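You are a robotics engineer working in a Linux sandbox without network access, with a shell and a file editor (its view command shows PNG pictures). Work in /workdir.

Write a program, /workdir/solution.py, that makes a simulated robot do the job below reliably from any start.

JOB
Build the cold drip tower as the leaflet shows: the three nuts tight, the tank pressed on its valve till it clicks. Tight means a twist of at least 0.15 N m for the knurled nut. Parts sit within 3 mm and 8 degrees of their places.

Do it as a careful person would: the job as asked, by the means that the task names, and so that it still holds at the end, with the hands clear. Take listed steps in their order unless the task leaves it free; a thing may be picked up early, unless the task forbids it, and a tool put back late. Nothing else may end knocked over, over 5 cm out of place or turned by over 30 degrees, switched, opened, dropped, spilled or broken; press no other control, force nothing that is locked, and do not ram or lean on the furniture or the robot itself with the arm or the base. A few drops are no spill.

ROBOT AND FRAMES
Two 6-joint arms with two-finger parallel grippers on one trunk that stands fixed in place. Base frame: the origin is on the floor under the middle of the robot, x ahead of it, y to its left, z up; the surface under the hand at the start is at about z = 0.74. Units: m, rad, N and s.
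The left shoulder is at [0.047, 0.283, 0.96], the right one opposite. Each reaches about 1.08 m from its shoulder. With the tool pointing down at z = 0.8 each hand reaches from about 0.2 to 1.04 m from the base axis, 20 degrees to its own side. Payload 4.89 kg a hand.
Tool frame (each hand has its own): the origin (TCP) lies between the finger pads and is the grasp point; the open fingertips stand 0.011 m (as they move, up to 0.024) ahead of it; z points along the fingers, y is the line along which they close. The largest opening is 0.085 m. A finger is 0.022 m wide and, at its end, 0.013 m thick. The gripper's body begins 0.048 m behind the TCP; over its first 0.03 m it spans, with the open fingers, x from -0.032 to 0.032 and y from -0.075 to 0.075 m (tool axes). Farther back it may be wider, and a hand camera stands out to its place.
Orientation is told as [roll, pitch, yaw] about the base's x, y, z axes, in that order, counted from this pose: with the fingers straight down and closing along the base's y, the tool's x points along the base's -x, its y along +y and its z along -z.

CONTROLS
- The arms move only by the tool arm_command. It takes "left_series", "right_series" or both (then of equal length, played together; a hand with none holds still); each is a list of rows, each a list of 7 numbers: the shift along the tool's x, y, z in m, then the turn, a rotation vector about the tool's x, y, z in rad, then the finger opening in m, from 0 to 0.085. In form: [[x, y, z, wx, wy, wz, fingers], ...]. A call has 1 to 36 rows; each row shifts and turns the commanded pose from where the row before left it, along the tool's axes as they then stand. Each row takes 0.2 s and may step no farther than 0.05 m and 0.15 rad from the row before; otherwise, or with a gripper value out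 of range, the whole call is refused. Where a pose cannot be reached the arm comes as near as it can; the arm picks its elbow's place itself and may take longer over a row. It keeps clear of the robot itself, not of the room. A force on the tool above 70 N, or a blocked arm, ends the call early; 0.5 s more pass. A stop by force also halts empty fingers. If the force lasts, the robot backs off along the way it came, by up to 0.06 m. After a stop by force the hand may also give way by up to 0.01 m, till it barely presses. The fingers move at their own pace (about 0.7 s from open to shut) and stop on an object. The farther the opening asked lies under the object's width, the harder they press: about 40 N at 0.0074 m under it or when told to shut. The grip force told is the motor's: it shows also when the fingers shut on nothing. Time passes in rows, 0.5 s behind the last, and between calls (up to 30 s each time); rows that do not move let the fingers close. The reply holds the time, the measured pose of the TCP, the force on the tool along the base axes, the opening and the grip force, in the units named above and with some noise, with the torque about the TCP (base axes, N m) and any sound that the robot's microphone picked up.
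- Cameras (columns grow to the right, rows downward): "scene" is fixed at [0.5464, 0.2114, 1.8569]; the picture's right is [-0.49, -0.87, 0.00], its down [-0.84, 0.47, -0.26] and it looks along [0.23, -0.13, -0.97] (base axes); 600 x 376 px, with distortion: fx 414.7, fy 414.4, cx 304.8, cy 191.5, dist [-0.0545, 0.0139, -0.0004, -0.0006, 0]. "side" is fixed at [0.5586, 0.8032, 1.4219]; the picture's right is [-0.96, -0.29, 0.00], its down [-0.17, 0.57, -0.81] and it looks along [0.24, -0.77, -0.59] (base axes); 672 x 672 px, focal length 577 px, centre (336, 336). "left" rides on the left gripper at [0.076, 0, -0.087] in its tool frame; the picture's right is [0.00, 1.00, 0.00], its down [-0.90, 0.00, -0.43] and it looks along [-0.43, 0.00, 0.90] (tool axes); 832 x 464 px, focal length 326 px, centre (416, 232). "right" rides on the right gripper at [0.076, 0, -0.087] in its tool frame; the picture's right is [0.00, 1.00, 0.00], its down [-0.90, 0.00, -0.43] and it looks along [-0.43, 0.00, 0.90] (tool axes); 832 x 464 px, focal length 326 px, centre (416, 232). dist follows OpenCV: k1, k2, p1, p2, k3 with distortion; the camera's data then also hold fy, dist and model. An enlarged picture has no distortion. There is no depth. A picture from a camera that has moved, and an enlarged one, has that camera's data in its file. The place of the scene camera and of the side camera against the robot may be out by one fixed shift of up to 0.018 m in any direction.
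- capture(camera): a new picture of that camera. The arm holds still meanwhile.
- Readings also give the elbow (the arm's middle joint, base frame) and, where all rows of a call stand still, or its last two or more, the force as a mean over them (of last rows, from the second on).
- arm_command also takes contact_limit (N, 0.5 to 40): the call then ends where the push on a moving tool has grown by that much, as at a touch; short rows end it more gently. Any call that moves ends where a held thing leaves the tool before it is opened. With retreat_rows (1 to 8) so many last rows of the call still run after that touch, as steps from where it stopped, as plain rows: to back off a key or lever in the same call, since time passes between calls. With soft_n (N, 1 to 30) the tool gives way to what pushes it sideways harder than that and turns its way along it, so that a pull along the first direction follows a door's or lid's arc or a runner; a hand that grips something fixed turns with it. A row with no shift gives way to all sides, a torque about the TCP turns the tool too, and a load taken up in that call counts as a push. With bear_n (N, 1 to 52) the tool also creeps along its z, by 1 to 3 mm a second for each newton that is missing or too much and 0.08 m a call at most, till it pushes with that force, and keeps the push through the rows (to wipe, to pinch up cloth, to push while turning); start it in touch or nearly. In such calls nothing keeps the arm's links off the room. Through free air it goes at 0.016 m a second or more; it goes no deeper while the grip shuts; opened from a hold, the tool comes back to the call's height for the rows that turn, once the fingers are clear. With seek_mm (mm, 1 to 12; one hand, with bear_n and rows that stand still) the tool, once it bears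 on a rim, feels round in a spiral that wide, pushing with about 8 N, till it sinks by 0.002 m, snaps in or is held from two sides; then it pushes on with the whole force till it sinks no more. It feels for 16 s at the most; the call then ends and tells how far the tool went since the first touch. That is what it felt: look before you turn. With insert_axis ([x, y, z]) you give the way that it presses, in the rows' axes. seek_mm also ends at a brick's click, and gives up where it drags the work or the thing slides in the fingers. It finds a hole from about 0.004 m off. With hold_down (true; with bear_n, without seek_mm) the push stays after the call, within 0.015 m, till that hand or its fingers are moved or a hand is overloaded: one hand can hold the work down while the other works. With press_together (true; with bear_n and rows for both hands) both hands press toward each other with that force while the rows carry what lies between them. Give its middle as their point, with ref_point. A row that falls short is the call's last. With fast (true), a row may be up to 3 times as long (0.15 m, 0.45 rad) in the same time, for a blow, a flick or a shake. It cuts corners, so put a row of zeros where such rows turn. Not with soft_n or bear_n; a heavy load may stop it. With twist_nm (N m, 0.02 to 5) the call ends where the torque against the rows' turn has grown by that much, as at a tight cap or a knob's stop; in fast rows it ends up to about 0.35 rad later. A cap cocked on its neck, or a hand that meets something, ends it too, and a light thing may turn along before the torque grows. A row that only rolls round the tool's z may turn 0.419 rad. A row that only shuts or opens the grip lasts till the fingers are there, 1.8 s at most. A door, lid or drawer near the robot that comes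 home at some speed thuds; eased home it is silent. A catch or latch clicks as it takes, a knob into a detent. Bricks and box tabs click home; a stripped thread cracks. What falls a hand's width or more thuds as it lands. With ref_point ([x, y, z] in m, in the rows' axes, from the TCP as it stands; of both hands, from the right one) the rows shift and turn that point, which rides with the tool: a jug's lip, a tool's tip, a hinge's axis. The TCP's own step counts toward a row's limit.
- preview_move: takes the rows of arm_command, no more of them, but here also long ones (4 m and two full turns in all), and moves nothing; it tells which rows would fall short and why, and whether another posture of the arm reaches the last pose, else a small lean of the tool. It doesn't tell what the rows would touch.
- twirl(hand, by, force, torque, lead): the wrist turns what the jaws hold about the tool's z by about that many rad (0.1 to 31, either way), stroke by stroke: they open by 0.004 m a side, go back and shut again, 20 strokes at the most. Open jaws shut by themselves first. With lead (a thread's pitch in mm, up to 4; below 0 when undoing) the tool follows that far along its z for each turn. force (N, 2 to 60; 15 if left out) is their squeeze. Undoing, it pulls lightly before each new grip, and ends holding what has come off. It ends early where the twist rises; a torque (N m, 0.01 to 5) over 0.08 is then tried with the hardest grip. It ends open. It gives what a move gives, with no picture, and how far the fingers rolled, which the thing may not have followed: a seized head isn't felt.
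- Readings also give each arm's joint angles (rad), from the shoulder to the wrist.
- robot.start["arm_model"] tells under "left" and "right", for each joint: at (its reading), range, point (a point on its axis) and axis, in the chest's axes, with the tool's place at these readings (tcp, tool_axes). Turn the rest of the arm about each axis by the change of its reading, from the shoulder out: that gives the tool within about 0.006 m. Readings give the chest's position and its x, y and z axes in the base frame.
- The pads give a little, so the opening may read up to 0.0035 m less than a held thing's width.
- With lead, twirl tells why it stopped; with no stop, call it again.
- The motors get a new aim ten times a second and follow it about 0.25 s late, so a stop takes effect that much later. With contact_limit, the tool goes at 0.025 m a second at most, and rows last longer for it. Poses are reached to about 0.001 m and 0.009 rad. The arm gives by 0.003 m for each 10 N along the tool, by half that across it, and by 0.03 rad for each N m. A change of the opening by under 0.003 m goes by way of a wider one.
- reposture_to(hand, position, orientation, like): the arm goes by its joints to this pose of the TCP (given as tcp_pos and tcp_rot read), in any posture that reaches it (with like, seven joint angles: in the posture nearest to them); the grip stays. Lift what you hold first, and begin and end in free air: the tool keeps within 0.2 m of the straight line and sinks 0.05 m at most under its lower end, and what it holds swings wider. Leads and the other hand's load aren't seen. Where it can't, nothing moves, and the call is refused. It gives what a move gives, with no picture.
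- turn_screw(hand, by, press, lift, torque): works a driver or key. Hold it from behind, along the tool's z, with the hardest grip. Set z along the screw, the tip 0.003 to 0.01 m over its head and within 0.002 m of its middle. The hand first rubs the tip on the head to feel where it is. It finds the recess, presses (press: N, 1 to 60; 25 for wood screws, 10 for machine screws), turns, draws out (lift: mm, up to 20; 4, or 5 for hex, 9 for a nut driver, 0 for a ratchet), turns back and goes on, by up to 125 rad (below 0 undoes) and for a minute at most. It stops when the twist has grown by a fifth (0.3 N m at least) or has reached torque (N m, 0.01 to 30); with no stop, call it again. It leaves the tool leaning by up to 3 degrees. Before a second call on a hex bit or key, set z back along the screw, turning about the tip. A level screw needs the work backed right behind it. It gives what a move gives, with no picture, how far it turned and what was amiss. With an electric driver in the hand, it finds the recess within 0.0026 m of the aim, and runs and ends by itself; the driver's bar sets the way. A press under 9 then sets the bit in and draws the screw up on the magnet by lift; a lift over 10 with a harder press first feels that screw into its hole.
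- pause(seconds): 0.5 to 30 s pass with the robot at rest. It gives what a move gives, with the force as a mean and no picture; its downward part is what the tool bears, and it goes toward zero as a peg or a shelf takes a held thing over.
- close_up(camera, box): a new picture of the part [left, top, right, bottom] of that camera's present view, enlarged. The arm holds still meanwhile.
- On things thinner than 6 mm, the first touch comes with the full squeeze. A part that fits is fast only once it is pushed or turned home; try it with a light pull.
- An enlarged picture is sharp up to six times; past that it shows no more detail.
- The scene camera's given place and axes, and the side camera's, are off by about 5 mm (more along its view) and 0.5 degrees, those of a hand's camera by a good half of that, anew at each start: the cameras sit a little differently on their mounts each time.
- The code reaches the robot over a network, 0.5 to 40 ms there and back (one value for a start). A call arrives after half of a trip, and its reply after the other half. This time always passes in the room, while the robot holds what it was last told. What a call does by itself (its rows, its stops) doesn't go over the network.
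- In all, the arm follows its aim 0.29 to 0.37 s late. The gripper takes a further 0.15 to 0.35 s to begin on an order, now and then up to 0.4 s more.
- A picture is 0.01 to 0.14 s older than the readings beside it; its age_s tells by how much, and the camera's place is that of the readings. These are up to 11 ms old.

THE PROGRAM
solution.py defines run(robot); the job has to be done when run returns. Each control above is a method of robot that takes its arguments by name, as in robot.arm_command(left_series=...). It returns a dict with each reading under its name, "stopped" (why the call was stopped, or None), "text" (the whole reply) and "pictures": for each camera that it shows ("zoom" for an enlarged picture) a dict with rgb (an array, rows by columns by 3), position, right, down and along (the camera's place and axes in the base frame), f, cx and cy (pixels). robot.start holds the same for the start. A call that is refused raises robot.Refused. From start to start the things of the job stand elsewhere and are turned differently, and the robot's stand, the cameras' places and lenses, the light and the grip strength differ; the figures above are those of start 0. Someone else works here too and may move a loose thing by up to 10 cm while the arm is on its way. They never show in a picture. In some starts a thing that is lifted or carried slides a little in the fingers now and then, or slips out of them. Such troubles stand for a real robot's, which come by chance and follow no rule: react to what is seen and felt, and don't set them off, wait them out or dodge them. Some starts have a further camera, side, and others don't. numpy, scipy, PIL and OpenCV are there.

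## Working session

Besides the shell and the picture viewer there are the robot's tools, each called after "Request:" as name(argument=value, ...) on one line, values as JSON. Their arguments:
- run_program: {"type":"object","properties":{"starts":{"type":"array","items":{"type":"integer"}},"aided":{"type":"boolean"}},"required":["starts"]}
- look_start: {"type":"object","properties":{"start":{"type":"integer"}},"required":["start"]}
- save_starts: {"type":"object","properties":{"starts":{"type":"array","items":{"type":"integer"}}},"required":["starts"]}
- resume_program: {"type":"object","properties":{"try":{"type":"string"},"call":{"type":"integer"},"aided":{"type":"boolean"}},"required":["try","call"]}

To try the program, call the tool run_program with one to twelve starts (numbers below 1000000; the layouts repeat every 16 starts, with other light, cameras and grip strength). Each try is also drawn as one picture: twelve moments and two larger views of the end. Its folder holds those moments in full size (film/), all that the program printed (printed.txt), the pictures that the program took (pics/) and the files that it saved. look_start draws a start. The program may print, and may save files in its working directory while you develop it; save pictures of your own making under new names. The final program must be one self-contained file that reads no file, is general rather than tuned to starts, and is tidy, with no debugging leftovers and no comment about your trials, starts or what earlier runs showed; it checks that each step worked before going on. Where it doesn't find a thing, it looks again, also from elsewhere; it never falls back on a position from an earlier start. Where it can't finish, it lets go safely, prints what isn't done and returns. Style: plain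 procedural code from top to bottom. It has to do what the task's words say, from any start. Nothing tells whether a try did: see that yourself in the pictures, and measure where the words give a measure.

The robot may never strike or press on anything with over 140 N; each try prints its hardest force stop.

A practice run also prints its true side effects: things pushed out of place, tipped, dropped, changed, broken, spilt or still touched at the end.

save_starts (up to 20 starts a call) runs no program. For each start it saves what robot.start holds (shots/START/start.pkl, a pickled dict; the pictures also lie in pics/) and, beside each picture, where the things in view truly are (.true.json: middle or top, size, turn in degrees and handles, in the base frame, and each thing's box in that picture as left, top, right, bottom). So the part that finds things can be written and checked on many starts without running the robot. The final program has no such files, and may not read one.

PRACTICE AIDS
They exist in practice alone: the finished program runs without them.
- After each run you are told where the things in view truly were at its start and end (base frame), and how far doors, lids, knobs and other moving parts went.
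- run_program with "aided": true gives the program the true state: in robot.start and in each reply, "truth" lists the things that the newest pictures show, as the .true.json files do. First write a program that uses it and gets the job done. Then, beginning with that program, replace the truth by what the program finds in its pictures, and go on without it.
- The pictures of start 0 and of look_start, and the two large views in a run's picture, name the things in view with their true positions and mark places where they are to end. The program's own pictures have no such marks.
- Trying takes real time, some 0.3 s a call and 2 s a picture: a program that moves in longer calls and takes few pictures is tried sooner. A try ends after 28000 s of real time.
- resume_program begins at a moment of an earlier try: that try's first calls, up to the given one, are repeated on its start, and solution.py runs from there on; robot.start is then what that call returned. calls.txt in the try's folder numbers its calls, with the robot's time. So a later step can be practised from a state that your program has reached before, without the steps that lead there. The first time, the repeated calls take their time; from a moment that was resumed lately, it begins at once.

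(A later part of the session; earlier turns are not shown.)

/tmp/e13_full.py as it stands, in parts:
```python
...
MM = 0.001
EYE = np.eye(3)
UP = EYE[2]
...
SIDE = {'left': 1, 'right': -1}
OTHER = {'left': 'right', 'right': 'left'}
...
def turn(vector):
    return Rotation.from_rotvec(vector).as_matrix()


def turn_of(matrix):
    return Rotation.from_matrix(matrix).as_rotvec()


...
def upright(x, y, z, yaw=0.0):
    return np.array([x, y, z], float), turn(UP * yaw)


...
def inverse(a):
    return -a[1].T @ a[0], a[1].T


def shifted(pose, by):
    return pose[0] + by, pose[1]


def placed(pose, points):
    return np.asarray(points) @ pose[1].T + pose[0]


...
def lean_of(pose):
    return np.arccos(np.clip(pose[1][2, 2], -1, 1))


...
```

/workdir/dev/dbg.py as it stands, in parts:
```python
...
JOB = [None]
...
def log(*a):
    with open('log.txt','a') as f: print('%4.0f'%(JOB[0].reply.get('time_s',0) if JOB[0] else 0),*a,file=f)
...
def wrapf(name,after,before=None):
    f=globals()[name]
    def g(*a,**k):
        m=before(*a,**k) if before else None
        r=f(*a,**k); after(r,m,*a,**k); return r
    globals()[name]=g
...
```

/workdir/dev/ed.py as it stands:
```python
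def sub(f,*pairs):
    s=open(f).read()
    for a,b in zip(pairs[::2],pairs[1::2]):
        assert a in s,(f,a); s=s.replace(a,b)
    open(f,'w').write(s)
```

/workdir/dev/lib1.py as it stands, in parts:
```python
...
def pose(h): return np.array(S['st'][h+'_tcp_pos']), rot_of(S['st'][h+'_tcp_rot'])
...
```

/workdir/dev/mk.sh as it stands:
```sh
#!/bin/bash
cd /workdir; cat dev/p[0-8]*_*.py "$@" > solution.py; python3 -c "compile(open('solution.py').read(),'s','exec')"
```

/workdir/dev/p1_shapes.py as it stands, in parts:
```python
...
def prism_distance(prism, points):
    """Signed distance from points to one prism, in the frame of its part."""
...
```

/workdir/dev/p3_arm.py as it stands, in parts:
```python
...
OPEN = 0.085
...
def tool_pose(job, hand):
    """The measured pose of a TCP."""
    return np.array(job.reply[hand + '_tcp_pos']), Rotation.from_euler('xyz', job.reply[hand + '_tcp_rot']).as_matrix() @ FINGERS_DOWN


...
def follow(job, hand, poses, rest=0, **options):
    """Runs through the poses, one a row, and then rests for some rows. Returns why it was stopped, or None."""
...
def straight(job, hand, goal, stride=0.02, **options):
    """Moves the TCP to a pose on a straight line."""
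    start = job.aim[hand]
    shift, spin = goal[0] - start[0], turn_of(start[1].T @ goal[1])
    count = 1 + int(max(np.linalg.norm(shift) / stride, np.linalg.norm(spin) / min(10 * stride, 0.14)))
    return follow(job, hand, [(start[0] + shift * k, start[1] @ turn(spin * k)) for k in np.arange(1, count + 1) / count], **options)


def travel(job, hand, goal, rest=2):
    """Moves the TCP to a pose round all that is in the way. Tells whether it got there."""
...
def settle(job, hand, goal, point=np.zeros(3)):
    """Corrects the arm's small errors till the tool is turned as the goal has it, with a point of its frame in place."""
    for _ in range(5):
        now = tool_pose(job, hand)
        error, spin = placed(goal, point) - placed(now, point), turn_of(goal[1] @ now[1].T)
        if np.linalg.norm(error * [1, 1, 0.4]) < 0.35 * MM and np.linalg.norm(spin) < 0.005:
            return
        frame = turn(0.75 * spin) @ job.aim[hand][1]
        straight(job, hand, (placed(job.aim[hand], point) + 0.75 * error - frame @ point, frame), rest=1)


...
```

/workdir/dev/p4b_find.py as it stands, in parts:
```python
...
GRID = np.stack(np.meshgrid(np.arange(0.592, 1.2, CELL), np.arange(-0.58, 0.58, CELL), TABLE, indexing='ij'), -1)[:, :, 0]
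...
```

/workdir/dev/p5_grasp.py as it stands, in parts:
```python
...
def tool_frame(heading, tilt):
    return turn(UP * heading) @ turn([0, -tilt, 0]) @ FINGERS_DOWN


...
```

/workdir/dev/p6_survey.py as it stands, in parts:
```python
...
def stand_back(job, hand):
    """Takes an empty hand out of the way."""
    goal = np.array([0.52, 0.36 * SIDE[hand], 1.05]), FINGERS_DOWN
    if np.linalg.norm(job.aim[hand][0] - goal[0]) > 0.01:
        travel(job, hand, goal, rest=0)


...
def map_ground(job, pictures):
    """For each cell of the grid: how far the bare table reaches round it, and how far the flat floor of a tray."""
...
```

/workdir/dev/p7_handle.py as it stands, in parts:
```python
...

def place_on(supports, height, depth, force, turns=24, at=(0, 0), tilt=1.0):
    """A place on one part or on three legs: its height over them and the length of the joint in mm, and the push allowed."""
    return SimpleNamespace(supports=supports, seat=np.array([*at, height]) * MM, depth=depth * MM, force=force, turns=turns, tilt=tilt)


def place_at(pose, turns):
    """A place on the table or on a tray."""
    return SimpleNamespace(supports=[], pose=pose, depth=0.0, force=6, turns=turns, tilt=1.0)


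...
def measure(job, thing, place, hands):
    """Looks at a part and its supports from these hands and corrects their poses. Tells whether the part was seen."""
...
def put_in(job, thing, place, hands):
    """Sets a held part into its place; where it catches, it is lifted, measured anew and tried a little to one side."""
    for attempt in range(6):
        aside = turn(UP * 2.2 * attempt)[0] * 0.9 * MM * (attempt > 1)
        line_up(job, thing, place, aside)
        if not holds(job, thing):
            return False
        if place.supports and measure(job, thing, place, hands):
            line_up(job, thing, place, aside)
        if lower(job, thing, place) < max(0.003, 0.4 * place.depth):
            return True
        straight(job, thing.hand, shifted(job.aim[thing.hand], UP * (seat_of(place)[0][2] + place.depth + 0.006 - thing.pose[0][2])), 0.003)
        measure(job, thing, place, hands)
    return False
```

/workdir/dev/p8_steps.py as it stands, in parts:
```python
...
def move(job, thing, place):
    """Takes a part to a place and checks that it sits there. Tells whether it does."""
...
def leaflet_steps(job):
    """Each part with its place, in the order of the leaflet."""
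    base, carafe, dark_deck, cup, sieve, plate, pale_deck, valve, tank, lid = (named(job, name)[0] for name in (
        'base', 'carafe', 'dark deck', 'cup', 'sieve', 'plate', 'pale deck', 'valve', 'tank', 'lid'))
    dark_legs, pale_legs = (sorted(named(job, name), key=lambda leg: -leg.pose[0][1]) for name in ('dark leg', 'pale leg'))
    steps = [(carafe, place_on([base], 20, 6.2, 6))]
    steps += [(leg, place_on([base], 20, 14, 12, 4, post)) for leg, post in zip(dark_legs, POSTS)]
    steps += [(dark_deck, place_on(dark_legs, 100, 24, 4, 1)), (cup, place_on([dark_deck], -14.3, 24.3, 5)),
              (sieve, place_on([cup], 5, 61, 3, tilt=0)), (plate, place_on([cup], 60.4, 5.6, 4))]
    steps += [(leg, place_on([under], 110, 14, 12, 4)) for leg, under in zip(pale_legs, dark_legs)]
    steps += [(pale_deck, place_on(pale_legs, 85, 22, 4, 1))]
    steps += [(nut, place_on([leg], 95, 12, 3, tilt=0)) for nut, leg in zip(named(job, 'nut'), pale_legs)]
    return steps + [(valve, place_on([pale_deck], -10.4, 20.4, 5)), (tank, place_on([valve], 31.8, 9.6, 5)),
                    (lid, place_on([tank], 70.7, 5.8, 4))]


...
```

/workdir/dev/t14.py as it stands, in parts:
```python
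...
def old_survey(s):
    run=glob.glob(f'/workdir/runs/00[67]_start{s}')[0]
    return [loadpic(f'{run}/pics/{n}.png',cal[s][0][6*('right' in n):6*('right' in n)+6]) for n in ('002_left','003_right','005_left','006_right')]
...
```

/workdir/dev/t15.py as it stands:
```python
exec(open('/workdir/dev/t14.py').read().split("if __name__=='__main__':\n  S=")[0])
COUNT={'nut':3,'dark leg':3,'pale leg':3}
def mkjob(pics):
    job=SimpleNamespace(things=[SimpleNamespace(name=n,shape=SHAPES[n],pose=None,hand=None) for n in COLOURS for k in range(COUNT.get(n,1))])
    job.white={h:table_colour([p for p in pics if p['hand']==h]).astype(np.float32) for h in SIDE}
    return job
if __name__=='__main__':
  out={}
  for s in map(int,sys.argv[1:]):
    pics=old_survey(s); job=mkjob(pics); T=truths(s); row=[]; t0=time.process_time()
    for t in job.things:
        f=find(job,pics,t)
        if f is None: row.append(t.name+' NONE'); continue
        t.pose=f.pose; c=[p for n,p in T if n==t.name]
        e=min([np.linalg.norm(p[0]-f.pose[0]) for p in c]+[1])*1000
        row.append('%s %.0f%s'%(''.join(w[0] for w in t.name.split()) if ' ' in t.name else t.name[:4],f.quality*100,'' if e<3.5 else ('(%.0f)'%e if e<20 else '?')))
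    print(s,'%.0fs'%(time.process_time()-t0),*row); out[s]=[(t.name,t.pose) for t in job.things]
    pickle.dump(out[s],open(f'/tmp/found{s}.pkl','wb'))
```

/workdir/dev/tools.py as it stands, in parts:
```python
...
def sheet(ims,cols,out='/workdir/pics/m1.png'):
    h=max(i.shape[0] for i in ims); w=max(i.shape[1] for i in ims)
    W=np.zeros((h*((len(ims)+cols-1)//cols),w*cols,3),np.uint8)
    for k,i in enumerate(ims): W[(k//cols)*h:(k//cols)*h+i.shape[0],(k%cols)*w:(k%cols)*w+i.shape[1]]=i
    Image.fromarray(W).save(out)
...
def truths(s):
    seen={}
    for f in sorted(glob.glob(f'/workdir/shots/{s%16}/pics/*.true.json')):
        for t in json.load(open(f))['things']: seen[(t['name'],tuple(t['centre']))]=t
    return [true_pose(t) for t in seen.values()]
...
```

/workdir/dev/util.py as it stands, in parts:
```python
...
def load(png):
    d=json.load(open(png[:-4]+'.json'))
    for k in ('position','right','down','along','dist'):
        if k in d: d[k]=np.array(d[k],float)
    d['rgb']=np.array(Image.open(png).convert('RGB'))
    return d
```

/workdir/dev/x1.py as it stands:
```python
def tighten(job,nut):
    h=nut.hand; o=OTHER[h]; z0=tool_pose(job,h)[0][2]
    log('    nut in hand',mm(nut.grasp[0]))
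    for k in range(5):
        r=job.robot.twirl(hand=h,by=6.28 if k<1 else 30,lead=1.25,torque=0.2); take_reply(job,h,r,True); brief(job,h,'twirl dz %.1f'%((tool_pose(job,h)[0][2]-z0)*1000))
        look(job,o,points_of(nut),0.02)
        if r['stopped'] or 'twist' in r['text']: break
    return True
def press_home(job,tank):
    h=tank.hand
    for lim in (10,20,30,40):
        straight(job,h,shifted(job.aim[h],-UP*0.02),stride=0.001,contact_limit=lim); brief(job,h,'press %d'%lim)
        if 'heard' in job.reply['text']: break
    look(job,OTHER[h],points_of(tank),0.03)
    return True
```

```bash
cd /workdir; cat > dev/x2.py <<'EOF'
def build(job):
    import pickle
    out=[]
    def note(tag,h):
        now=tool_pose(job,h); out.append((tag,job.aim[h],now,job.reply[h+'_joint angles'],job.reply['time_s']))
    for h,P in (('left',(0.79,0.056,1.0)),('right',(0.70,-0.1,0.95))):
        stand_back(job,OTHER[h])
        g=(np.array(P),tool_frame(0.3,0))
        travel(job,h,g,rest=2); note('arrive',h)
        for k in range(4): follow(job,h,[job.aim[h]]); note('rest',h)
        for ax in range(3):
            for s in [1]*6+[-1]*10+[1]*4:
                follow(job,h,[shifted(job.aim[h],EYE[ax]*s*0.3*MM)],rest=1); note('xyz'[ax],h)
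        for ax in range(2):
            for s in [1]*4+[-1]*8+[1]*4:
                follow(job,h,[(job.aim[h][0],turn(EYE[ax]*s*0.003)@job.aim[h][1])],rest=1); note('r'+'xyz'[ax],h)
        for k in range(3):
            straight(job,h,shifted(job.aim[h],-UP*0.012),0.0012,rest=1,contact_limit=3); note('down',h)
            straight(job,h,shifted(job.aim[h],UP*0.012),0.003,rest=1); note('up',h)
    pickle.dump(out,open('out.pkl','wb'))
EOF
dev/mk.sh dev/dbg.py dev/x2.py
```

```text
(no output)
```

Request:
run_program(starts=[27])

```text
start 27: the program ran to its end; ended at 247 s after 209 calls; force stops 0; side effects: none; picture: runs/023_start27/film.png
truly, at the start (base frame, m): tower base middle [0.768, 0.075, 0.757], turned 6.0 degrees; dark leg middle [0.928, -0.085, 0.807], turned -90.0 degrees; pale leg middle [0.866, -0.085, 0.798], turned -90.0 degrees; dark leg middle [0.928, -0.165, 0.807], turned -90.0 degrees; pale leg middle [0.866, -0.165, 0.798], turned -90.0 degrees; dark leg middle [0.928, -0.245, 0.807], turned -90.0 degrees; pale leg middle [0.866, -0.245, 0.798], turned -90.0 degrees; dark deck middle [0.875, 0.43, 0.766], turned -90.0 degrees; pale deck middle [0.725, 0.43, 0.766], turned -90.0 degrees; coffee carafe middle [0.785, -0.253, 0.783], turned -90.0 degrees; filter cup middle [0.695, -0.246, 0.778], turned -171.0 degrees; filter sieve middle [0.797, -0.09, 0.772], turned 26.0 degrees; shower plate middle [0.757, 0.236, 0.751], turned 178.0 degrees; drip valve middle [0.904, -0.304, 0.761], turned -50.0 degrees; tank lid middle [0.707, -0.351, 0.751], turned -23.0 degrees; knurled nut middle [0.728, 0.308, 0.753], turned 47.0 degrees
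truly, at the end (base frame, m): tower base middle [0.768, 0.075, 0.757], turned 6.0 degrees; dark leg middle [0.928, -0.085, 0.807], turned -90.0 degrees; pale leg middle [0.866, -0.085, 0.798], turned -90.0 degrees; dark leg middle [0.928, -0.165, 0.807], turned -90.0 degrees; pale leg middle [0.866, -0.165, 0.798], turned -90.0 degrees; dark leg middle [0.928, -0.245, 0.807], turned -90.0 degrees; pale leg middle [0.866, -0.245, 0.798], turned -90.0 degrees; dark deck middle [0.875, 0.43, 0.766], turned -90.0 degrees; pale deck middle [0.725, 0.43, 0.766], turned -90.0 degrees; coffee carafe middle [0.785, -0.253, 0.783], turned -90.0 degrees; filter cup middle [0.695, -0.246, 0.778], turned -171.0 degrees; filter sieve middle [0.797, -0.09, 0.772], turned 26.0 degrees; shower plate middle [0.757, 0.236, 0.751], turned 178.0 degrees; drip valve middle [0.904, -0.304, 0.761], turned -50.0 degrees; tank lid middle [0.707, -0.351, 0.751], turned -23.0 degrees; knurled nut middle [0.728, 0.308, 0.753], turned 47.0 degrees
```

```bash
cd /workdir; cat > /tmp/a.py <<'EOF'
exec(open('/workdir/dev/tools.py').read())
out=pickle.load(open('/workdir/runs/023_start27/out.pkl','rb'))
a0=None
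for tag,aim,now,q,t in out[:103]:
    if tag=='arrive': a0=aim; q0=np.array(q)
    f=lambda v:' '.join('%5.1f'%(x*1000) for x in v)
    print('%-6s'%tag,f(aim[0]-a0[0]),'|',f(now[0]-a0[0]),'| rot',f(turn_of(aim[1]@a0[1].T)[:2]),'|',f(turn_of(now[1]@a0[1].T)),'| q',' '.join('%2.0f'%x for x in (np.array(q)-q0)*1000))
EOF
python3 /tmp/a.py
```

```text
arrive   0.0   0.0   0.0 |  -0.6  -1.7  -1.0 | rot   0.0   0.0 |   3.2   3.1  -3.0 | q  0  0  0  0  0  0  0
rest     0.0   0.0   0.0 |  -0.6  -1.6  -0.9 | rot   0.0   0.0 |   3.2   3.1  -3.0 | q  0  0  0  0 -1  0  0
rest     0.0   0.0   0.0 |  -0.6  -1.6  -1.0 | rot   0.0   0.0 |   3.2   3.1  -3.0 | q  0  0  0  0 -1  0  0
rest     0.0   0.0   0.0 |  -0.6  -1.6  -0.9 | rot   0.0   0.0 |   3.2   3.1  -3.0 | q  0  0  0  0 -1  0  0
rest     0.0   0.0   0.0 |  -0.6  -1.6  -0.9 | rot   0.0   0.0 |   3.2   3.1  -3.0 | q  0  0  0  0 -1  0  0
x        0.3   0.0   0.0 |   0.4  -1.3  -0.1 | rot   0.0   0.0 |   3.2   3.1  -3.0 | q  0  3  0 -7 -5  0  0
x        0.6   0.0   0.0 |   0.3  -1.4   0.1 | rot   0.0   0.0 |   3.2   3.1  -3.0 | q  0  2  0 -7 -5  0  0
x        0.9   0.0   0.0 |   0.9  -0.4   0.2 | rot   0.0   0.0 |   3.2   3.1  -3.0 | q -2  2  0 -7 -5  0 -2
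x        1.2   0.0   0.0 |   0.9  -0.4   0.2 | rot   0.0   0.0 |   3.2   3.1  -3.0 | q -2  2  0 -7 -5  0 -2
x        1.5   0.0   0.0 |   0.9  -0.4   0.2 | rot   0.0   0.0 |   3.2   3.1  -3.0 | q -2  2  0 -7 -5  0 -2
x        1.8   0.0   0.0 |   1.9  -0.4  -0.6 | rot   0.0   0.0 |   3.2   3.1  -3.0 | q -2  5  0 -10 -5  0 -2
x        1.5   0.0   0.0 |   1.9  -0.4  -0.6 | rot   0.0   0.0 |   3.2   3.1  -3.0 | q -2  5  0 -10 -5  0 -2
x        1.2   0.0   0.0 |   1.0   0.2  -0.7 | rot   0.0   0.0 |   3.2   3.1  -3.0 | q -3  2  0 -3 -3  0 -2
x        0.9   0.0   0.0 |   0.5  -0.9  -0.6 | rot   0.0   0.0 |   3.2   3.1  -3.0 | q -2  2  0 -3 -3  0 -2
x        0.6   0.0   0.0 |   0.5  -0.9  -0.6 | rot   0.0   0.0 |   3.2   3.1  -3.0 | q -2  2  0 -3 -3  0 -2
x        0.3   0.0   0.0 |   0.5  -0.9  -0.6 | rot   0.0   0.0 |   3.2   3.1  -3.0 | q -2  2  0 -3 -3  0 -2
x        0.0   0.0   0.0 |  -0.3  -0.2  -0.8 | rot   0.0   0.0 |   3.2   3.1  -3.0 | q -2 -2  0  4  0  0 -2
x       -0.3   0.0   0.0 |  -0.4  -0.2  -0.8 | rot   0.0   0.0 |   3.2   3.1  -3.0 | q -2 -2  0  4  0  0 -2
x       -0.6   0.0   0.0 |  -0.4  -0.2  -0.8 | rot   0.0   0.0 |   3.2   3.1  -3.0 | q -2 -2  0  4  0  0 -2
x       -0.9   0.0   0.0 |  -0.4  -0.3  -0.8 | rot   0.0   0.0 |   3.2   3.1  -3.0 | q -2 -2  0  4  0  0 -2
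x       -1.2   0.0   0.0 |  -1.2   0.1  -0.7 | rot   0.0   0.0 |   3.2   3.1  -3.0 | q -2 -5  0  9  4  0 -2
x       -0.9   0.0   0.0 |  -1.3   0.1  -0.7 | rot   0.0   0.0 |   3.2   3.1  -3.0 | q -2 -5  0  9  4  0 -2
x       -0.6   0.0   0.0 |  -0.4  -0.2  -0.7 | rot   0.0   0.0 |   3.2   3.1  -3.0 | q -2 -2  0  4  0  0 -2
x       -0.3   0.0   0.0 |  -0.4  -0.2  -0.7 | rot   0.0   0.0 |   3.2   3.1  -3.0 | q -2 -2  0  4  0  0 -2
x        0.0   0.0   0.0 |  -0.4  -0.2  -0.7 | rot   0.0   0.0 |   3.2   3.1  -3.0 | q -2 -2  0  4  0  0 -2
y        0.0   0.3   0.0 |  -0.4  -0.2  -0.7 | rot   0.0   0.0 |   3.2   3.1  -3.0 | q -2 -2  0  4  0  0 -2
y        0.0   0.6   0.0 |  -0.4  -0.2  -0.7 | rot   0.0   0.0 |   3.2   3.1  -3.0 | q -2 -2  0  4  0  0 -2
y        0.0   0.9   0.0 |   0.1   0.6  -0.5 | rot   0.0   0.0 |   3.2   3.1  -3.0 | q -3 -2  0  4  0  0 -2
y        0.0   1.2   0.0 |   0.1   0.6  -0.5 | rot   0.0   0.0 |   3.2   3.1  -3.0 | q -3 -2  0  4  0  0 -2
y        0.0   1.5   0.0 |   0.1   0.6  -0.5 | rot   0.0   0.0 |   3.2   3.1  -3.0 | q -3 -2  0  4  0  0 -2
y        0.0   1.8   0.0 |   0.7   1.6  -0.6 | rot   0.0   0.0 |   3.2   3.1  -3.0 | q -3 -2  0  4  0  0 -4
y        0.0   1.5   0.0 |   0.6   1.6  -0.6 | rot   0.0   0.0 |   3.2   3.1  -3.0 | q -3 -2  0  4  0  0 -4
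y        0.0   1.2   0.0 |   0.6   1.6  -0.6 | rot   0.0   0.0 |   3.2   3.1  -3.0 | q -3 -2  0  4  0  0 -4
y        0.0   0.9   0.0 |   0.2   0.7  -0.6 | rot   0.0   0.0 |   3.2   3.1  -3.0 | q -3 -2  0  4  0  0 -2
y        0.0   0.6   0.0 |   0.2   0.7  -0.6 | rot   0.0   0.0 |   3.2   3.1  -3.0 | q -3 -2  0  4  0  0 -2
y        0.0   0.3   0.0 |   0.2   0.7  -0.6 | rot   0.0   0.0 |   3.2   3.1  -3.0 | q -3 -2  0  4  0  0 -2
y        0.0   0.0   0.0 |  -0.5  -0.2  -0.6 | rot   0.0   0.0 |   3.2   3.1  -3.0 | q -2 -2  0  4  0  0 -2
y        0.0  -0.3   0.0 |  -0.5  -0.2  -0.6 | rot   0.0   0.0 |   3.2   3.1  -3.0 | q -2 -2  0  4  0  0 -2
y        0.0  -0.6   0.0 |  -0.5  -0.2  -0.6 | rot   0.0   0.0 |   3.2   3.1  -3.0 | q -2 -2  0  4  0  0 -2
y        0.0  -0.9   0.0 |   0.2  -1.7  -0.7 | rot   0.0   0.0 |   3.2   3.1  -3.0 | q  0  2  0 -3 -3  0  0
y        0.0  -1.2   0.0 |   0.2  -1.6  -0.7 | rot   0.0   0.0 |   3.2   3.1  -3.0 | q  0  2  0 -3 -3  0  0
y        0.0  -0.9   0.0 |   0.2  -1.6  -0.7 | rot   0.0   0.0 |   3.2   3.1  -3.0 | q  0  2  0 -3 -3  0  0
y        0.0  -0.6   0.0 |   0.2  -1.7  -0.7 | rot   0.0   0.0 |   3.2   3.1  -3.0 | q  0  2  0 -3 -3  0  0
y        0.0  -0.3   0.0 |   0.2  -1.6  -0.7 | rot   0.0   0.0 |   3.2   3.1  -3.0 | q  0  2  0 -3 -3  0  0
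y        0.0   0.0   0.0 |  -0.2  -0.3  -0.5 | rot   0.0   0.0 |   3.2   3.1  -3.0 | q -2 -2  0  4  0  0 -2
z        0.0   0.0   0.3 |  -0.2  -0.3  -0.6 | rot   0.0   0.0 |   3.2   3.1  -3.0 | q -2 -2  0  4  0  0 -2
z        0.0   0.0   0.6 |  -0.7  -0.3   0.6 | rot   0.0   0.0 |   3.2   3.1  -3.0 | q -2 -2  0  0 -3  0 -2
z        0.0   0.0   0.9 |  -0.6  -0.3   0.5 | rot   0.0   0.0 |   3.2   3.1  -3.0 | q -2 -2  0  0 -3  0 -2
z        0.0   0.0   1.2 |  -0.6  -0.3   0.5 | rot   0.0   0.0 |   3.2   3.1  -3.0 | q -2 -2  0  0 -3  0 -2
z        0.0   0.0   1.5 |  -0.6  -0.3   0.5 | rot   0.0   0.0 |   3.2   3.1  -3.0 | q -2 -2  0  0 -3  0 -2
z        0.0   0.0   1.8 |  -0.5  -0.3   1.5 | rot   0.0   0.0 |   3.2   3.1  -3.0 | q -2 -2  0 -2 -5  0 -2
z        0.0   0.0   1.5 |  -0.4  -0.3   1.4 | rot   0.0   0.0 |   3.2   3.1  -3.0 | q -2 -2  0 -2 -5  0 -2
z        0.0   0.0   1.2 |  -0.4  -0.3   1.4 | rot   0.0   0.0 |   3.2   3.1  -3.0 | q -2 -2  0 -2 -5  0 -2
z        0.0   0.0   0.9 |  -0.4  -0.5   0.3 | rot   0.0   0.0 |   3.2   3.1  -3.0 | q -2 -2  0  2 -1  0 -2
z        0.0   0.0   0.6 |  -0.5  -0.5   0.3 | rot   0.0   0.0 |   3.2   3.1  -3.0 | q -2 -2  0  2 -3  0 -2
z        0.0   0.0   0.3 |  -0.5  -0.5   0.3 | rot   0.0   0.0 |   3.2   3.1  -3.0 | q -2 -2  0  2 -3  0 -2
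z        0.0   0.0   0.0 |  -0.3  -0.5  -0.6 | rot   0.0   0.0 |   3.2   3.1  -3.0 | q -2 -2  0  4  0  0 -2
z        0.0   0.0  -0.3 |  -0.4  -0.5  -0.6 | rot   0.0   0.0 |   3.2   3.1  -3.0 | q -2 -2  0  4  0  0 -2
z        0.0   0.0  -0.6 |  -0.4  -0.5  -0.6 | rot   0.0   0.0 |   3.2   3.1  -3.0 | q -2 -2  0  4  0  0 -2
z        0.0   0.0  -0.9 |  -0.4  -0.5  -0.6 | rot   0.0   0.0 |   3.2   3.1  -3.0 | q -2 -2  0  4  0  0 -2
z        0.0   0.0  -1.2 |  -0.6  -0.2  -1.6 | rot   0.0   0.0 |   3.2   3.1  -3.0 | q -2 -2  0  5  2  0 -2
z        0.0   0.0  -0.9 |  -0.6  -0.2  -1.5 | rot   0.0   0.0 |   3.2   3.1  -3.0 | q -2 -2  0  5  2  0 -2
z        0.0   0.0  -0.6 |  -0.6  -0.5  -0.5 | rot   0.0   0.0 |   3.2   3.1  -3.0 | q -2 -2  0  4  0  0 -2
z        0.0   0.0  -0.3 |  -0.6  -0.5  -0.6 | rot   0.0   0.0 |   3.2   3.1  -3.0 | q -2 -2  0  4  0  0 -2
z        0.0   0.0   0.0 |  -0.6  -0.5  -0.5 | rot   0.0   0.0 |   3.2   3.1  -3.0 | q -2 -2  0  4  0  0 -2
rx       0.0   0.0   0.0 |  -0.6  -0.5  -0.5 | rot   3.0  -0.0 |   3.2   3.1  -3.0 | q -2 -2  0  4  0  0 -2
rx       0.0   0.0   0.0 |  -0.6  -0.5  -0.5 | rot   6.0   0.0 |   3.2   3.1  -3.0 | q -2 -2  0  4  0  0 -2
rx       0.0   0.0   0.0 |  -0.6  -0.5  -0.5 | rot   9.0  -0.0 |   3.2   3.1  -3.0 | q -2 -2  0  4  0  0 -2
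rx       0.0   0.0   0.0 |  -0.6  -0.6  -0.5 | rot  12.0  -0.0 |  11.0  -1.8  -3.0 | q  2 -2  0  4  2  8  2
rx       0.0   0.0   0.0 |  -0.6  -0.6  -0.5 | rot   9.0  -0.0 |  10.1  -2.1  -3.0 | q  2 -2  0  4  2  8  2
rx       0.0   0.0   0.0 |  -0.6  -0.6  -0.5 | rot   6.0   0.0 |   3.2   3.1  -3.0 | q -2 -2  0  4  0  0 -2
rx       0.0   0.0   0.0 |  -0.6  -0.5  -0.5 | rot   3.0  -0.0 |   3.2   3.1  -3.0 | q -2 -2  0  4  0  0 -2
rx       0.0   0.0   0.0 |  -0.5  -0.5  -0.5 | rot   0.0  -0.0 |   3.2   3.1  -3.0 | q -2 -2  0  4  0  0 -2
rx       0.0   0.0   0.0 |  -0.6  -0.5  -0.5 | rot  -3.0  -0.0 |   3.2   3.1  -3.0 | q -2 -2  0  4  0  0 -2
rx       0.0   0.0   0.0 |   0.4  -0.8  -0.4 | rot  -6.0  -0.0 |  -9.2  -0.7  -3.0 | q -5 -5  0 12 12 -11 -4
rx       0.0   0.0   0.0 |   0.4  -0.8  -0.4 | rot  -9.0  -0.0 |  -9.2  -0.7  -3.0 | q -5 -5  0 12 12 -11 -4
rx       0.0   0.0   0.0 |   0.4  -0.8  -0.4 | rot -12.0  -0.0 |  -9.2  -0.7  -3.0 | q -5 -5  0 12 12 -11 -4
rx       0.0   0.0   0.0 |   0.4  -0.8  -0.4 | rot  -9.0  -0.0 |  -9.2  -0.7  -3.0 | q -5 -5  0 12 12 -11 -4
rx       0.0   0.0   0.0 |  -0.5  -0.2  -0.6 | rot  -6.0   0.0 |  -9.2  -0.7  -3.0 | q -5 -9  0 19 14 -11 -5
rx       0.0   0.0   0.0 |  -0.5  -0.3  -0.6 | rot  -3.0   0.0 |  -9.2  -0.7  -3.0 | q -5 -9  0 18 14 -11 -5
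rx       0.0   0.0   0.0 |  -0.5  -0.4  -0.5 | rot   0.0   0.0 |   2.3   2.8  -3.0 | q -2 -2  0  4  0  0 -2
ry       0.0   0.0   0.0 |  -0.5  -0.4  -0.6 | rot   0.0   3.0 |   2.3   2.8  -3.0 | q -2 -2  0  4  0  0 -2
ry       0.0   0.0   0.0 |  -0.5  -0.4  -0.6 | rot   0.0   6.0 |   2.3   2.8  -3.0 | q -2 -2  0  4  0  0 -2
ry       0.0   0.0   0.0 |  -0.3  -0.4  -0.5 | rot   0.0   9.0 |  -0.3  14.6  -3.0 | q -3  5  0 -14 -19 -7 -4
ry       0.0   0.0   0.0 |  -0.4  -0.3  -0.6 | rot   0.0  12.0 |  -0.3  14.6  -3.0 | q -3  5  0 -14 -19 -7 -4
ry       0.0   0.0   0.0 |  -0.4  -0.4  -0.6 | rot   0.0   9.0 |  -0.3  14.6  -3.0 | q -3  5  0 -14 -19 -7 -4
ry       0.0   0.0   0.0 |  -0.4  -0.4  -0.6 | rot   0.0   6.0 |  -0.3  14.6  -3.0 | q -3  5  0 -14 -19 -7 -4
ry       0.0   0.0   0.0 |  -0.5  -0.3  -0.5 | rot   0.0   3.0 |  -4.9   5.8  -3.0 | q -3 -2  0  4 -1 -9 -4
ry       0.0   0.0   0.0 |  -0.5  -0.4  -0.5 | rot   0.0   0.0 |   2.3   2.8  -3.0 | q -2 -2  0  4  0  0 -2
ry       0.0   0.0   0.0 |  -0.5  -0.4  -0.5 | rot   0.0  -3.0 |   2.3   2.8  -3.0 | q -2 -2  0  4  0  0 -2
ry       0.0   0.0   0.0 |  -0.6  -0.3  -0.6 | rot   0.0  -6.0 |  -2.9  -4.0  -3.0 | q -2 -11  0 19 18 -2 -2
ry       0.0   0.0   0.0 |  -0.6  -0.3  -0.5 | rot   0.0  -9.0 |  -2.4  -6.0  -3.0 | q -2 -11  0 19 18 -2 -2
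ry       0.0   0.0   0.0 |  -0.6  -0.4  -0.5 | rot   0.0 -12.0 |  -2.4  -6.0  -3.0 | q -2 -11  0 19 18 -2 -2
ry       0.0   0.0   0.0 |  -0.6  -0.3  -0.5 | rot   0.0  -9.0 |  -2.4  -6.0  -3.0 | q -2 -11  0 19 18 -2 -2
ry       0.0   0.0   0.0 |  -0.6  -0.4  -0.5 | rot   0.0  -6.0 |  -2.4  -6.0  -3.0 | q -2 -11  0 19 18 -2 -2
ry       0.0   0.0   0.0 |  -0.6  -0.3  -0.5 | rot   0.0  -3.0 |  -2.4  -6.0  -3.0 | q -2 -11  0 19 18 -2 -2
ry       0.0   0.0   0.0 |  -0.6  -0.4  -0.5 | rot   0.0  -0.0 |   2.3   2.8  -3.0 | q -2 -2  0  4  0  0 -2
down     0.0   0.0 -12.0 |  -0.7  -0.4 -12.7 | rot   0.0  -0.0 |   2.3   2.8  -3.0 | q -2 -2  0 33 30  0 -2
up       0.0   0.0   0.0 |  -0.6  -0.4  -0.9 | rot   0.0  -0.0 |   2.3   2.8  -3.0 | q -2 -2  0  4  0  0 -2
down     0.0   0.0 -12.0 |  -0.2  -0.4 -12.6 | rot   0.0  -0.0 |   2.3   2.8  -3.0 | q -2  0  0 32 30  0 -2
up       0.0   0.0   0.0 |  -0.4  -0.1  -0.5 | rot   0.0  -0.0 |   2.3   2.8  -3.0 | q -2 -2  0  4  0  0 -2
down     0.0   0.0 -12.0 |  -0.1  -0.2 -12.9 | rot   0.0  -0.0 |   2.3   2.8  -3.0 | q -2  0  0 32 30  0 -2
up       0.0   0.0   0.0 |   0.1   0.1  -1.0 | rot   0.0  -0.0 |   2.3   2.8  -3.0 | q -2  0  0  2  0  0 -2
```

```bash
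cd /workdir; sed -i 's/out\[:103\]/out[103:148]/' /tmp/a.py; sed -i "s/,'| q'.*/)/" /tmp/a.py; python3 /tmp/a.py | cut -c1-46 | paste - - -
```

```text
arrive   0.0   0.0   0.0 |   0.8  -0.9   0.0 |	rest     0.0   0.0   0.0 |   0.8  -1.0   0.0 |	rest     0.0   0.0   0.0 |   0.8  -1.0   0.0 |
rest     0.0   0.0   0.0 |   0.8  -1.0   0.0 |	rest     0.0   0.0   0.0 |   0.8  -1.0   0.0 |	x        0.3   0.0   0.0 |   0.8  -1.0   0.0 |
x        0.6   0.0   0.0 |   0.8  -1.0   0.0 |	x        0.9   0.0   0.0 |   0.9   0.0   0.0 |	x        1.2   0.0   0.0 |   1.0   0.0   0.0 |
x        1.5   0.0   0.0 |   1.9  -0.7   0.0 |	x        1.8   0.0   0.0 |   1.9  -0.7   0.1 |	x        1.5   0.0   0.0 |   1.9  -0.7   0.1 |
x        1.2   0.0   0.0 |   1.9  -0.7   0.1 |	x        0.9   0.0   0.0 |   1.4  -0.4   0.8 |	x        0.6   0.0   0.0 |   1.5  -0.4   0.8 |
x        0.3   0.0   0.0 |   0.5   0.3   0.8 |	x        0.0   0.0   0.0 |   0.5   0.3   0.8 |	x       -0.3   0.0   0.0 |   0.5   0.3   0.8 |
x       -0.6   0.0   0.0 |  -0.4   0.1  -0.1 |	x       -0.9   0.0   0.0 |  -0.4   0.1  -0.1 |	x       -1.2   0.0   0.0 |  -0.4   0.1  -0.1 |
x       -0.9   0.0   0.0 |  -0.4   0.1  -0.1 |	x       -0.6   0.0   0.0 |  -0.4   0.1  -0.1 |	x       -0.3   0.0   0.0 |  -0.4   0.1  -0.1 |
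x        0.0   0.0   0.0 |  -0.4   0.1  -0.1 |	y        0.0   0.3   0.0 |  -0.4   0.1  -0.1 |	y        0.0   0.6   0.0 |   0.0   0.9  -0.1 |
y        0.0   0.9   0.0 |   0.0   0.8  -0.1 |	y        0.0   1.2   0.0 |   0.0   0.8  -0.1 |	y        0.0   1.5   0.0 |   0.5   1.8   0.0 |
y        0.0   1.8   0.0 |   0.5   1.8   0.0 |	y        0.0   1.5   0.0 |   0.5   1.8   0.0 |	y        0.0   1.2   0.0 |   0.5   1.8   0.0 |
y        0.0   0.9   0.0 |   0.5   1.8   0.0 |	y        0.0   0.6   0.0 |   0.0   0.8   0.0 |	y        0.0   0.3   0.0 |   0.0   0.8  -0.1 |
y        0.0   0.0   0.0 |   0.0   0.8  -0.1 |	y        0.0  -0.3   0.0 |   0.4  -0.7   0.1 |	y        0.0  -0.6   0.0 |   0.4  -0.6   0.0 |
y        0.0  -0.9   0.0 |   0.4  -0.6   0.0 |	y        0.0  -1.2   0.0 |   0.0  -1.8   0.3 |	y        0.0  -0.9   0.0 |   0.0  -1.7   0.3 |
y        0.0  -0.6   0.0 |   0.0  -1.7   0.3 |	y        0.0  -0.3   0.0 |   0.3  -0.7   0.0 |	y        0.0   0.0   0.0 |  -0.4   0.1   0.1 |
```

```bash
cd /workdir; cat > /tmp/e.py <<'EOF'
import sys; sys.path.insert(0,'/workdir/dev')
from ed import sub
sub('dev/p3_arm.py','''    """Corrects the arm's small errors till the tool is turned as the goal has it, with a point of its frame in place."""
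    for _ in range(5):
        now = tool_pose(job, hand)
        error, spin = placed(goal, point) - placed(now, point), turn_of(goal[1] @ now[1].T)
        if np.linalg.norm(error * [1, 1, 0.4]) < 0.35 * MM and np.linalg.norm(spin) < 0.005:
            return
        frame = turn(0.75 * spin) @ job.aim[hand][1]
        straight(job, hand, (placed(job.aim[hand], point) + 0.75 * error - frame @ point, frame), rest=1)
''','''    """Brings a point of the tool's frame as near to its goal as the motors' small steps allow."""
    for allowed in np.linspace(0.4, 0.8, 7) * MM:
        now = tool_pose(job, hand)
        error, spin = placed(goal, point) - placed(now, point), turn_of(goal[1] @ now[1].T)
        spin *= np.abs(spin) > 12 * allowed
        if np.linalg.norm(error * [1, 1, 0.3]) < allowed and not spin.any():
            return
        frame = turn(0.75 * spin) @ job.aim[hand][1]
        straight(job, hand, (placed(job.aim[hand], point) + 0.8 * error - frame @ point, frame), rest=1)
''')
sub('dev/p7_handle.py','''def place_on(supports, height, depth, force, turns=24, at=(0, 0), tilt=1.0):
    """A place on one part or on three legs: its height over them and the length of the joint in mm, and the push allowed."""
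    return SimpleNamespace(supports=supports, seat=np.array([*at, height]) * MM, depth=depth * MM, force=force, turns=turns, tilt=tilt)
''','''def place_on(supports, height, depth, force, turns=24, at=(0, 0), tilt=1.0, short=3):
    """A place on one part or on three legs.

    In mm: its height over them, the length of the joint, and how far short the part may stop. force is the push allowed.
    """
    return SimpleNamespace(supports=supports, seat=np.array([*at, height]) * MM, depth=depth * MM, short=short * MM,
                           force=force, turns=turns, tilt=tilt)
''','pose=pose, depth=0.0, force=6','pose=pose, depth=0.0, short=0.004, force=6','< max(0.003, 0.4 * place.depth):','< place.short:')
sub('dev/p8_steps.py','place_on([cup], 5, 61, 3, tilt=0)','place_on([cup], 4.3, 61.7, 3, tilt=0, short=20)','place_on([cup], 60.4, 5.6, 4)','place_on([cup], 60, 6, 4)',
 'place_on([leg], 95, 12, 3, tilt=0)','place_on([leg], 95, 12, 3, tilt=0, short=10.3)','place_on([valve], 31.8, 9.6, 5)','place_on([valve], 31.8, 9.6, 5, short=7)')
EOF
python3 /tmp/e.py
cat >> dev/dbg.py <<'EOF'
class Counter:
    def __init__(s,robot): s.r=robot; s.n=0; s.start=robot.start; s.Refused=robot.Refused; s.last=0
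    def __getattr__(s,name):
        def f(**k):
            s.n+=1; r=getattr(s.r,name)(**k)
            if name not in ('capture','close_up'): s.last=s.n
            return r
        return f
_run2=run
def run(robot): _run2(Counter(robot))
def dump_state(job,tag):
    d={k:v for k,v in vars(job).items() if k not in ('robot','reply')}
    pickle.dump(d,open('state%04d.pkl'%job.robot.last,'wb')); log('  STATE',job.robot.last,tag)
wrapf('move',lambda r,m,*a:None,lambda job,thing,place:dump_state(job,thing.name))
EOF
cat > dev/rs0.py <<'EOF'
def build(job):
    R='/workdir/runs/022_start27/'
    V=pickle.load(open(R+'survey.pkl','rb')); r=pickle.load(open(R+'rec038.pkl','rb'))
    job.mount,job.white,job.table_room,job.tray_room=V['mount'],V['white'],V['table_room'],V['tray_room']
    for t,(n,p) in zip(job.things,V['things']): t.pose=p
    steps=leaflet_steps(job)
    for t,(n,p,h) in zip(job.things,r['things']): t.pose=p
    job.site=upright(0.736,0.056,0.74,-np.pi/2); job.things[0].built=True
    JOB[0]=job
    k=[t.name for t,_ in steps].index('nut')
    for t,_ in steps[:k]: t.built=True
    job.gap={h:min(job.reply[h+'_finger_gap'],OPEN) for h in SIDE}
    log('ok',measure(job,steps[k-1][0],steps[k-1][1],['left','right']))
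    for thing,place in steps[k:]:
        if not move(job,thing,place): log('FAILED'); break
        thing.built=True
EOF
dev/mk.sh dev/dbg.py dev/x1.py dev/rs0.py
```

```text
(no output)
```

Request:
resume_program(try="022_start27", call=493, aided=true)

```text
start 27: the program ran to its end; ended at 904 s after 100 calls; force stops 0; side effects: drip nut2 is still touched; picture: runs/024_start27/film.png
truly, at the start (base frame, m): tower base middle [0.768, 0.075, 0.757], turned 6.0 degrees; dark leg middle [0.928, -0.085, 0.807], turned -90.0 degrees; pale leg middle [0.866, -0.085, 0.798], turned -90.0 degrees; dark leg middle [0.928, -0.165, 0.807], turned -90.0 degrees; pale leg middle [0.866, -0.165, 0.798], turned -90.0 degrees; dark leg middle [0.928, -0.245, 0.807], turned -90.0 degrees; pale leg middle [0.866, -0.245, 0.798], turned -90.0 degrees; dark deck middle [0.875, 0.43, 0.766], turned -90.0 degrees; pale deck middle [0.725, 0.43, 0.766], turned -90.0 degrees; coffee carafe middle [0.785, -0.253, 0.783], turned -90.0 degrees; filter cup middle [0.695, -0.246, 0.778], turned -171.0 degrees; filter sieve middle [0.797, -0.09, 0.772], turned 26.0 degrees; shower plate middle [0.757, 0.236, 0.751], turned 178.0 degrees; drip valve middle [0.904, -0.304, 0.761], turned -50.0 degrees; tank lid middle [0.707, -0.351, 0.751], turned -23.0 degrees; knurled nut middle [0.728, 0.308, 0.753], turned 47.0 degrees
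truly, at the end (base frame, m): tower base middle [0.751, 0.056, 0.757], turned -90.0 degrees; dark leg middle [0.792, 0.056, 0.822], turned -89.0 degrees; pale leg middle [0.79, 0.059, 0.924], turned -90.0 degrees; dark leg middle [0.716, 0.108, 0.822], turned -90.0 degrees; pale leg middle [0.778, 0.11, 0.88], turned -87.0 degrees; dark leg middle [0.716, 0.004, 0.822], turned -90.0 degrees; pale leg middle [0.714, 0.007, 0.924], turned -90.0 degrees; dark deck middle [0.753, 0.056, 0.865], turned -90.0 degrees; pale deck middle [0.75, 0.06, 0.956], turned -92.0 degrees; coffee carafe middle [0.737, 0.056, 0.798], turned -59.0 degrees; filter cup middle [0.696, -0.248, 0.778], turned -172.0 degrees; filter sieve middle [0.798, -0.091, 0.772], turned 25.0 degrees; shower plate middle [0.737, 0.056, 0.875], turned -121.0 degrees; drip valve middle [0.904, -0.305, 0.761], turned -49.0 degrees; tank lid middle [0.707, -0.351, 0.751], turned -23.0 degrees; knurled nut middle [0.728, 0.308, 0.753], turned 48.0 degrees
```

```bash
cd /workdir; grep -h -i "rolled" runs/*/log.txt runs/*/printed.txt | cut -c1-420 | head -12; grep -h "END cpu" runs/022*/log.txt; grep -h -i "click" runs/*/log.txt runs/*/printed.txt | cut -c1-300 | head
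```

```text
twirl l t 520.6 [0.7517, 0.1268, 0.9887] err [0. 0. 0.] F [0.8, 0.1, 0.0] T [-0.01, 0.0, 0.01] gap 0.0002 31.9 ['heard: thud', 'hardest press of base, trunk or arm so far: 80 N', 'stops so far: 1', 'fingers rolled: 2.618', 'strokes: 2', 'stopped: the grip shut on nothing']
twirl l t 283.9 [0.7541, 0.1264, 0.898] err [0. 0. 0.] F [-0.1, -0.6, -1.2] T [0.01, -0.01, 0.03] gap 0.0165 39.8 ['fingers rolled: 2.618', 'strokes: 2', 'stopped: the grip shut on nothing']
twirl l t 341.2 [0.7508, 0.0213, 0.9007] err [0. 0. 0.] F [-0.1, -1.0, 1.6] T [-0.08, 0.03, -0.01] gap 0.0116 40.5 ['fingers rolled: 2.793', 'strokes: 2', 'stopped: the grip shut on nothing']
1100     twirl dz -3.7 l [791.8 56.5 983.2] F [-0.3, 0.8, -0.1] T [-0.01, 0.01, 0.03] gap 0.0 36.0 ['fingers rolled: 2.618', 'strokes: 2', 'stopped: the grip shut on nothing']
 554 END cpu 67
1211 END cpu 108
 934 END cpu 94
```

```bash
cd /workdir; cat dev/t16.py; cat dev/t17.py; ls shots/10/pics; ls /tmp/found*.pkl | wc -l
```

```text
exec(open('/workdir/dev/t15.py').read().split("if __name__=='__main__':\n  out={}\n  for s in map")[0])
for s in map(int,sys.argv[1:]):
    pics=old_survey(s); job=mkjob(pics)
    for t,(k,q) in zip(job.things,pickle.load(open(f'/tmp/found{s}.pkl','rb'))):
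        c=[p for n,p in truths(s) if n==k]; t.pose=c[0] if k in('plate','sieve') else q; t.built=False
        if 'leg' in k: t.pose=upright(*q[0],-np.pi/2)
    map_ground(job,pics); t0=time.process_time()
    steps=leaflet_steps(job); site,aw=choose_site(job,steps)
    print(s,(site[0]*1000).round(),[(t.name,*(t.pose[0][:2]*1000).round().astype(int).tolist()) for t in aw],'%.0fs'%(time.process_time()-t0))
# dry run with the survey replaced by stored poses and all fits succeeding
import sys,os,json,glob,pickle
s=int(sys.argv[1]); os.makedirs('/tmp/f_start%d'%s,exist_ok=True); os.chdir('/tmp/f_start%d'%s); open('log.txt','w')
src=open('/workdir/dev/t6.py').read().split('for v in')[0]; exec(src)
V=pickle.load(open(sys.argv[2],'rb')) if len(sys.argv)>2 else None
def survey(job):
    JOB[0]=job
    pics=take_round(job)
    for t,(k,q) in zip(job.things,V['things']): t.pose=q
    job.table_room,job.tray_room=V['table_room'],V['tray_room']
def fit(pictures,shape,pose,*a,**k): return SimpleNamespace(pose=pose,quality=0.9,marks=[])
_ac=Fake.arm_command
def ac(s,**k):
    job=JOB[0]
    for h in SIDE:
        rows=k.get(h+'_series')
        if rows and 'contact_limit' in k and STOP[0] is not None: k[h+'_series']=[list(np.array(STOP[0])/36)+[0,0,0,rows[0][6]]]*36
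    r=_ac(s,**k)
    for h in SIDE:
        if k.get(h+'_series') and WID[0] and WID[0][0]==h and r[h+'_finger_gap']<WID[0][1]: r[h+'_finger_gap']=WID[0][1]-0.002
    return r
STOP=[None];WID=[None];Fake.arm_command=ac
_pu=pick_up
def pick_up(job,thing,hand,o): WID[0]=(hand,o.width); return _pu(job,thing,hand,o)
def lower(job,thing,place): straight(job,thing.hand,shifted(job.aim[thing.hand],-UP*(thing.pose[0][2]-seat_of(place)[0][2]))); return 0
_lg=let_go
def let_go(job,thing): WID[0]=None; _lg(job,thing)
def press_home(job,t): return True
def tighten(job,t): return True
run(Fake()); os.system("grep -v 'meas[0-9]\\|lower\\|=> True' log.txt | cut -c1-110")
000_left.json
000_left.png
000_left.true.json
000_right.json
000_right.png
000_right.true.json
000_scene.json
000_scene.png
000_scene.true.json
000_side.json
000_side.png
000_side.true.json
16
```

View /workdir/shots/10/pics/000_scene.png

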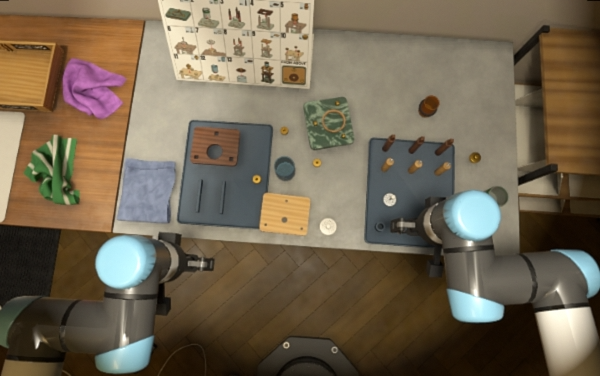

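```bash
cd /workdir; cat > /tmp/b.py <<'EOF'
exec(open('/workdir/dev/t15.py').read().split("if __name__=='__main__':\n  out={}\n  for s in map")[0])
ims=[]
for s in map(int,sys.argv[1:]):
    pics=old_survey(s); job=mkjob(pics)
    for t,(k,q) in zip(job.things,pickle.load(open(f'/tmp/found{s}.pkl','rb'))):
        c=[p for n,p in truths(s) if n==k]; t.pose=c[0] if k in('plate','sieve') else q; t.built=False
    map_ground(job,pics)
    im=np.dstack([(job.table_room>0)*200,(job.table_room>0)*200,(job.tray_room>0)*200]).astype(np.uint8)
    for t in job.things:
        d=np.min([prism_distance(p[:6]+(-1,1),placed(inverse(t.pose),GRID)) for p in t.shape],0); im[d<0]=(im[d<0]//2+[120,0,0])
    ims.append(cv2.resize(im[::-1,::-1],None,fx=2,fy=2,interpolation=cv2.INTER_NEAREST))
    print(s,[(t.name,(t.pose[0]*1000).round().astype(int).tolist(),round(np.degrees(lean_of(t.pose)))) for t in job.things if 'leg' not in t.name])
sheet(ims,2)
EOF
python3 /tmp/b.py 10 3 4 13
```

```text
10 [('base', [978, -17, 741], 0), ('dark deck', [858, 330, 763], 0), ('pale deck', [671, 110, 747], 5), ('cup', [1041, -300, 741], 1), ('carafe', [772, -491, 741], 1), ('tank', [816, 118, 743], 1), ('lid', [669, -342, 741], 1), ('valve', [892, -444, 739], 0), ('nut', [942, 130, 740], 2), ('nut', [849, 25, 740], 1), ('nut', [785, 199, 746], 1), ('plate', [661, -19, 740], 0), ('sieve', [752, -196, 745], 0)]
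3 [('base', [848, 21, 741], 0), ('dark deck', [858, 330, 763], 0), ('pale deck', [709, 330, 763], 1), ('cup', [1034, -420, 743], 3), ('carafe', [775, -285, 748], 1), ('tank', [1037, -251, 743], 1), ('lid', [642, -429, 739], 1), ('valve', [683, -5, 741], 1), ('nut', [1020, 12, 741], 0), ('nut', [691, 109, 740], 1), ('nut', [799, 142, 740], 2), ('plate', [738, 207, 745], 0), ('sieve', [788, -505, 740], 0)]
4 [('base', [778, 36, 741], 0), ('dark deck', [859, 379, 763], 0), ('pale deck', [710, 379, 763], 0), ('cup', [1066, -231, 743], 1), ('carafe', [862, -407, 742], 1), ('tank', [1090, -116, 742], 0), ('lid', [760, -435, 740], 1), ('valve', [658, -27, 740], 1), ('nut', [1003, 18, 740], 0), ('nut', [658, 116, 739], 1), ('nut', [668, 167, 739], 0), ('plate', [929, 182, 740], 0), ('sieve', [676, -302, 745], 0)]
13 [('base', [694, 16, 741], 0), ('dark deck', [857, 330, 763], 1), ('pale deck', [707, 330, 764], 1), ('cup', [819, 13, 742], 0), ('carafe', [929, -501, 742], 1), ('tank', [695, -309, 742], 0), ('lid', [1115, -305, 741], 1), ('valve', [769, -457, 742], 0), ('nut', [845, -65, 740], 1), ('nut', [803, 141, 740], 2), ('nut', [899, 36, 740], 1), ('plate', [863, 95, 740], 0), ('sieve', [661, -449, 740], 0)]
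```

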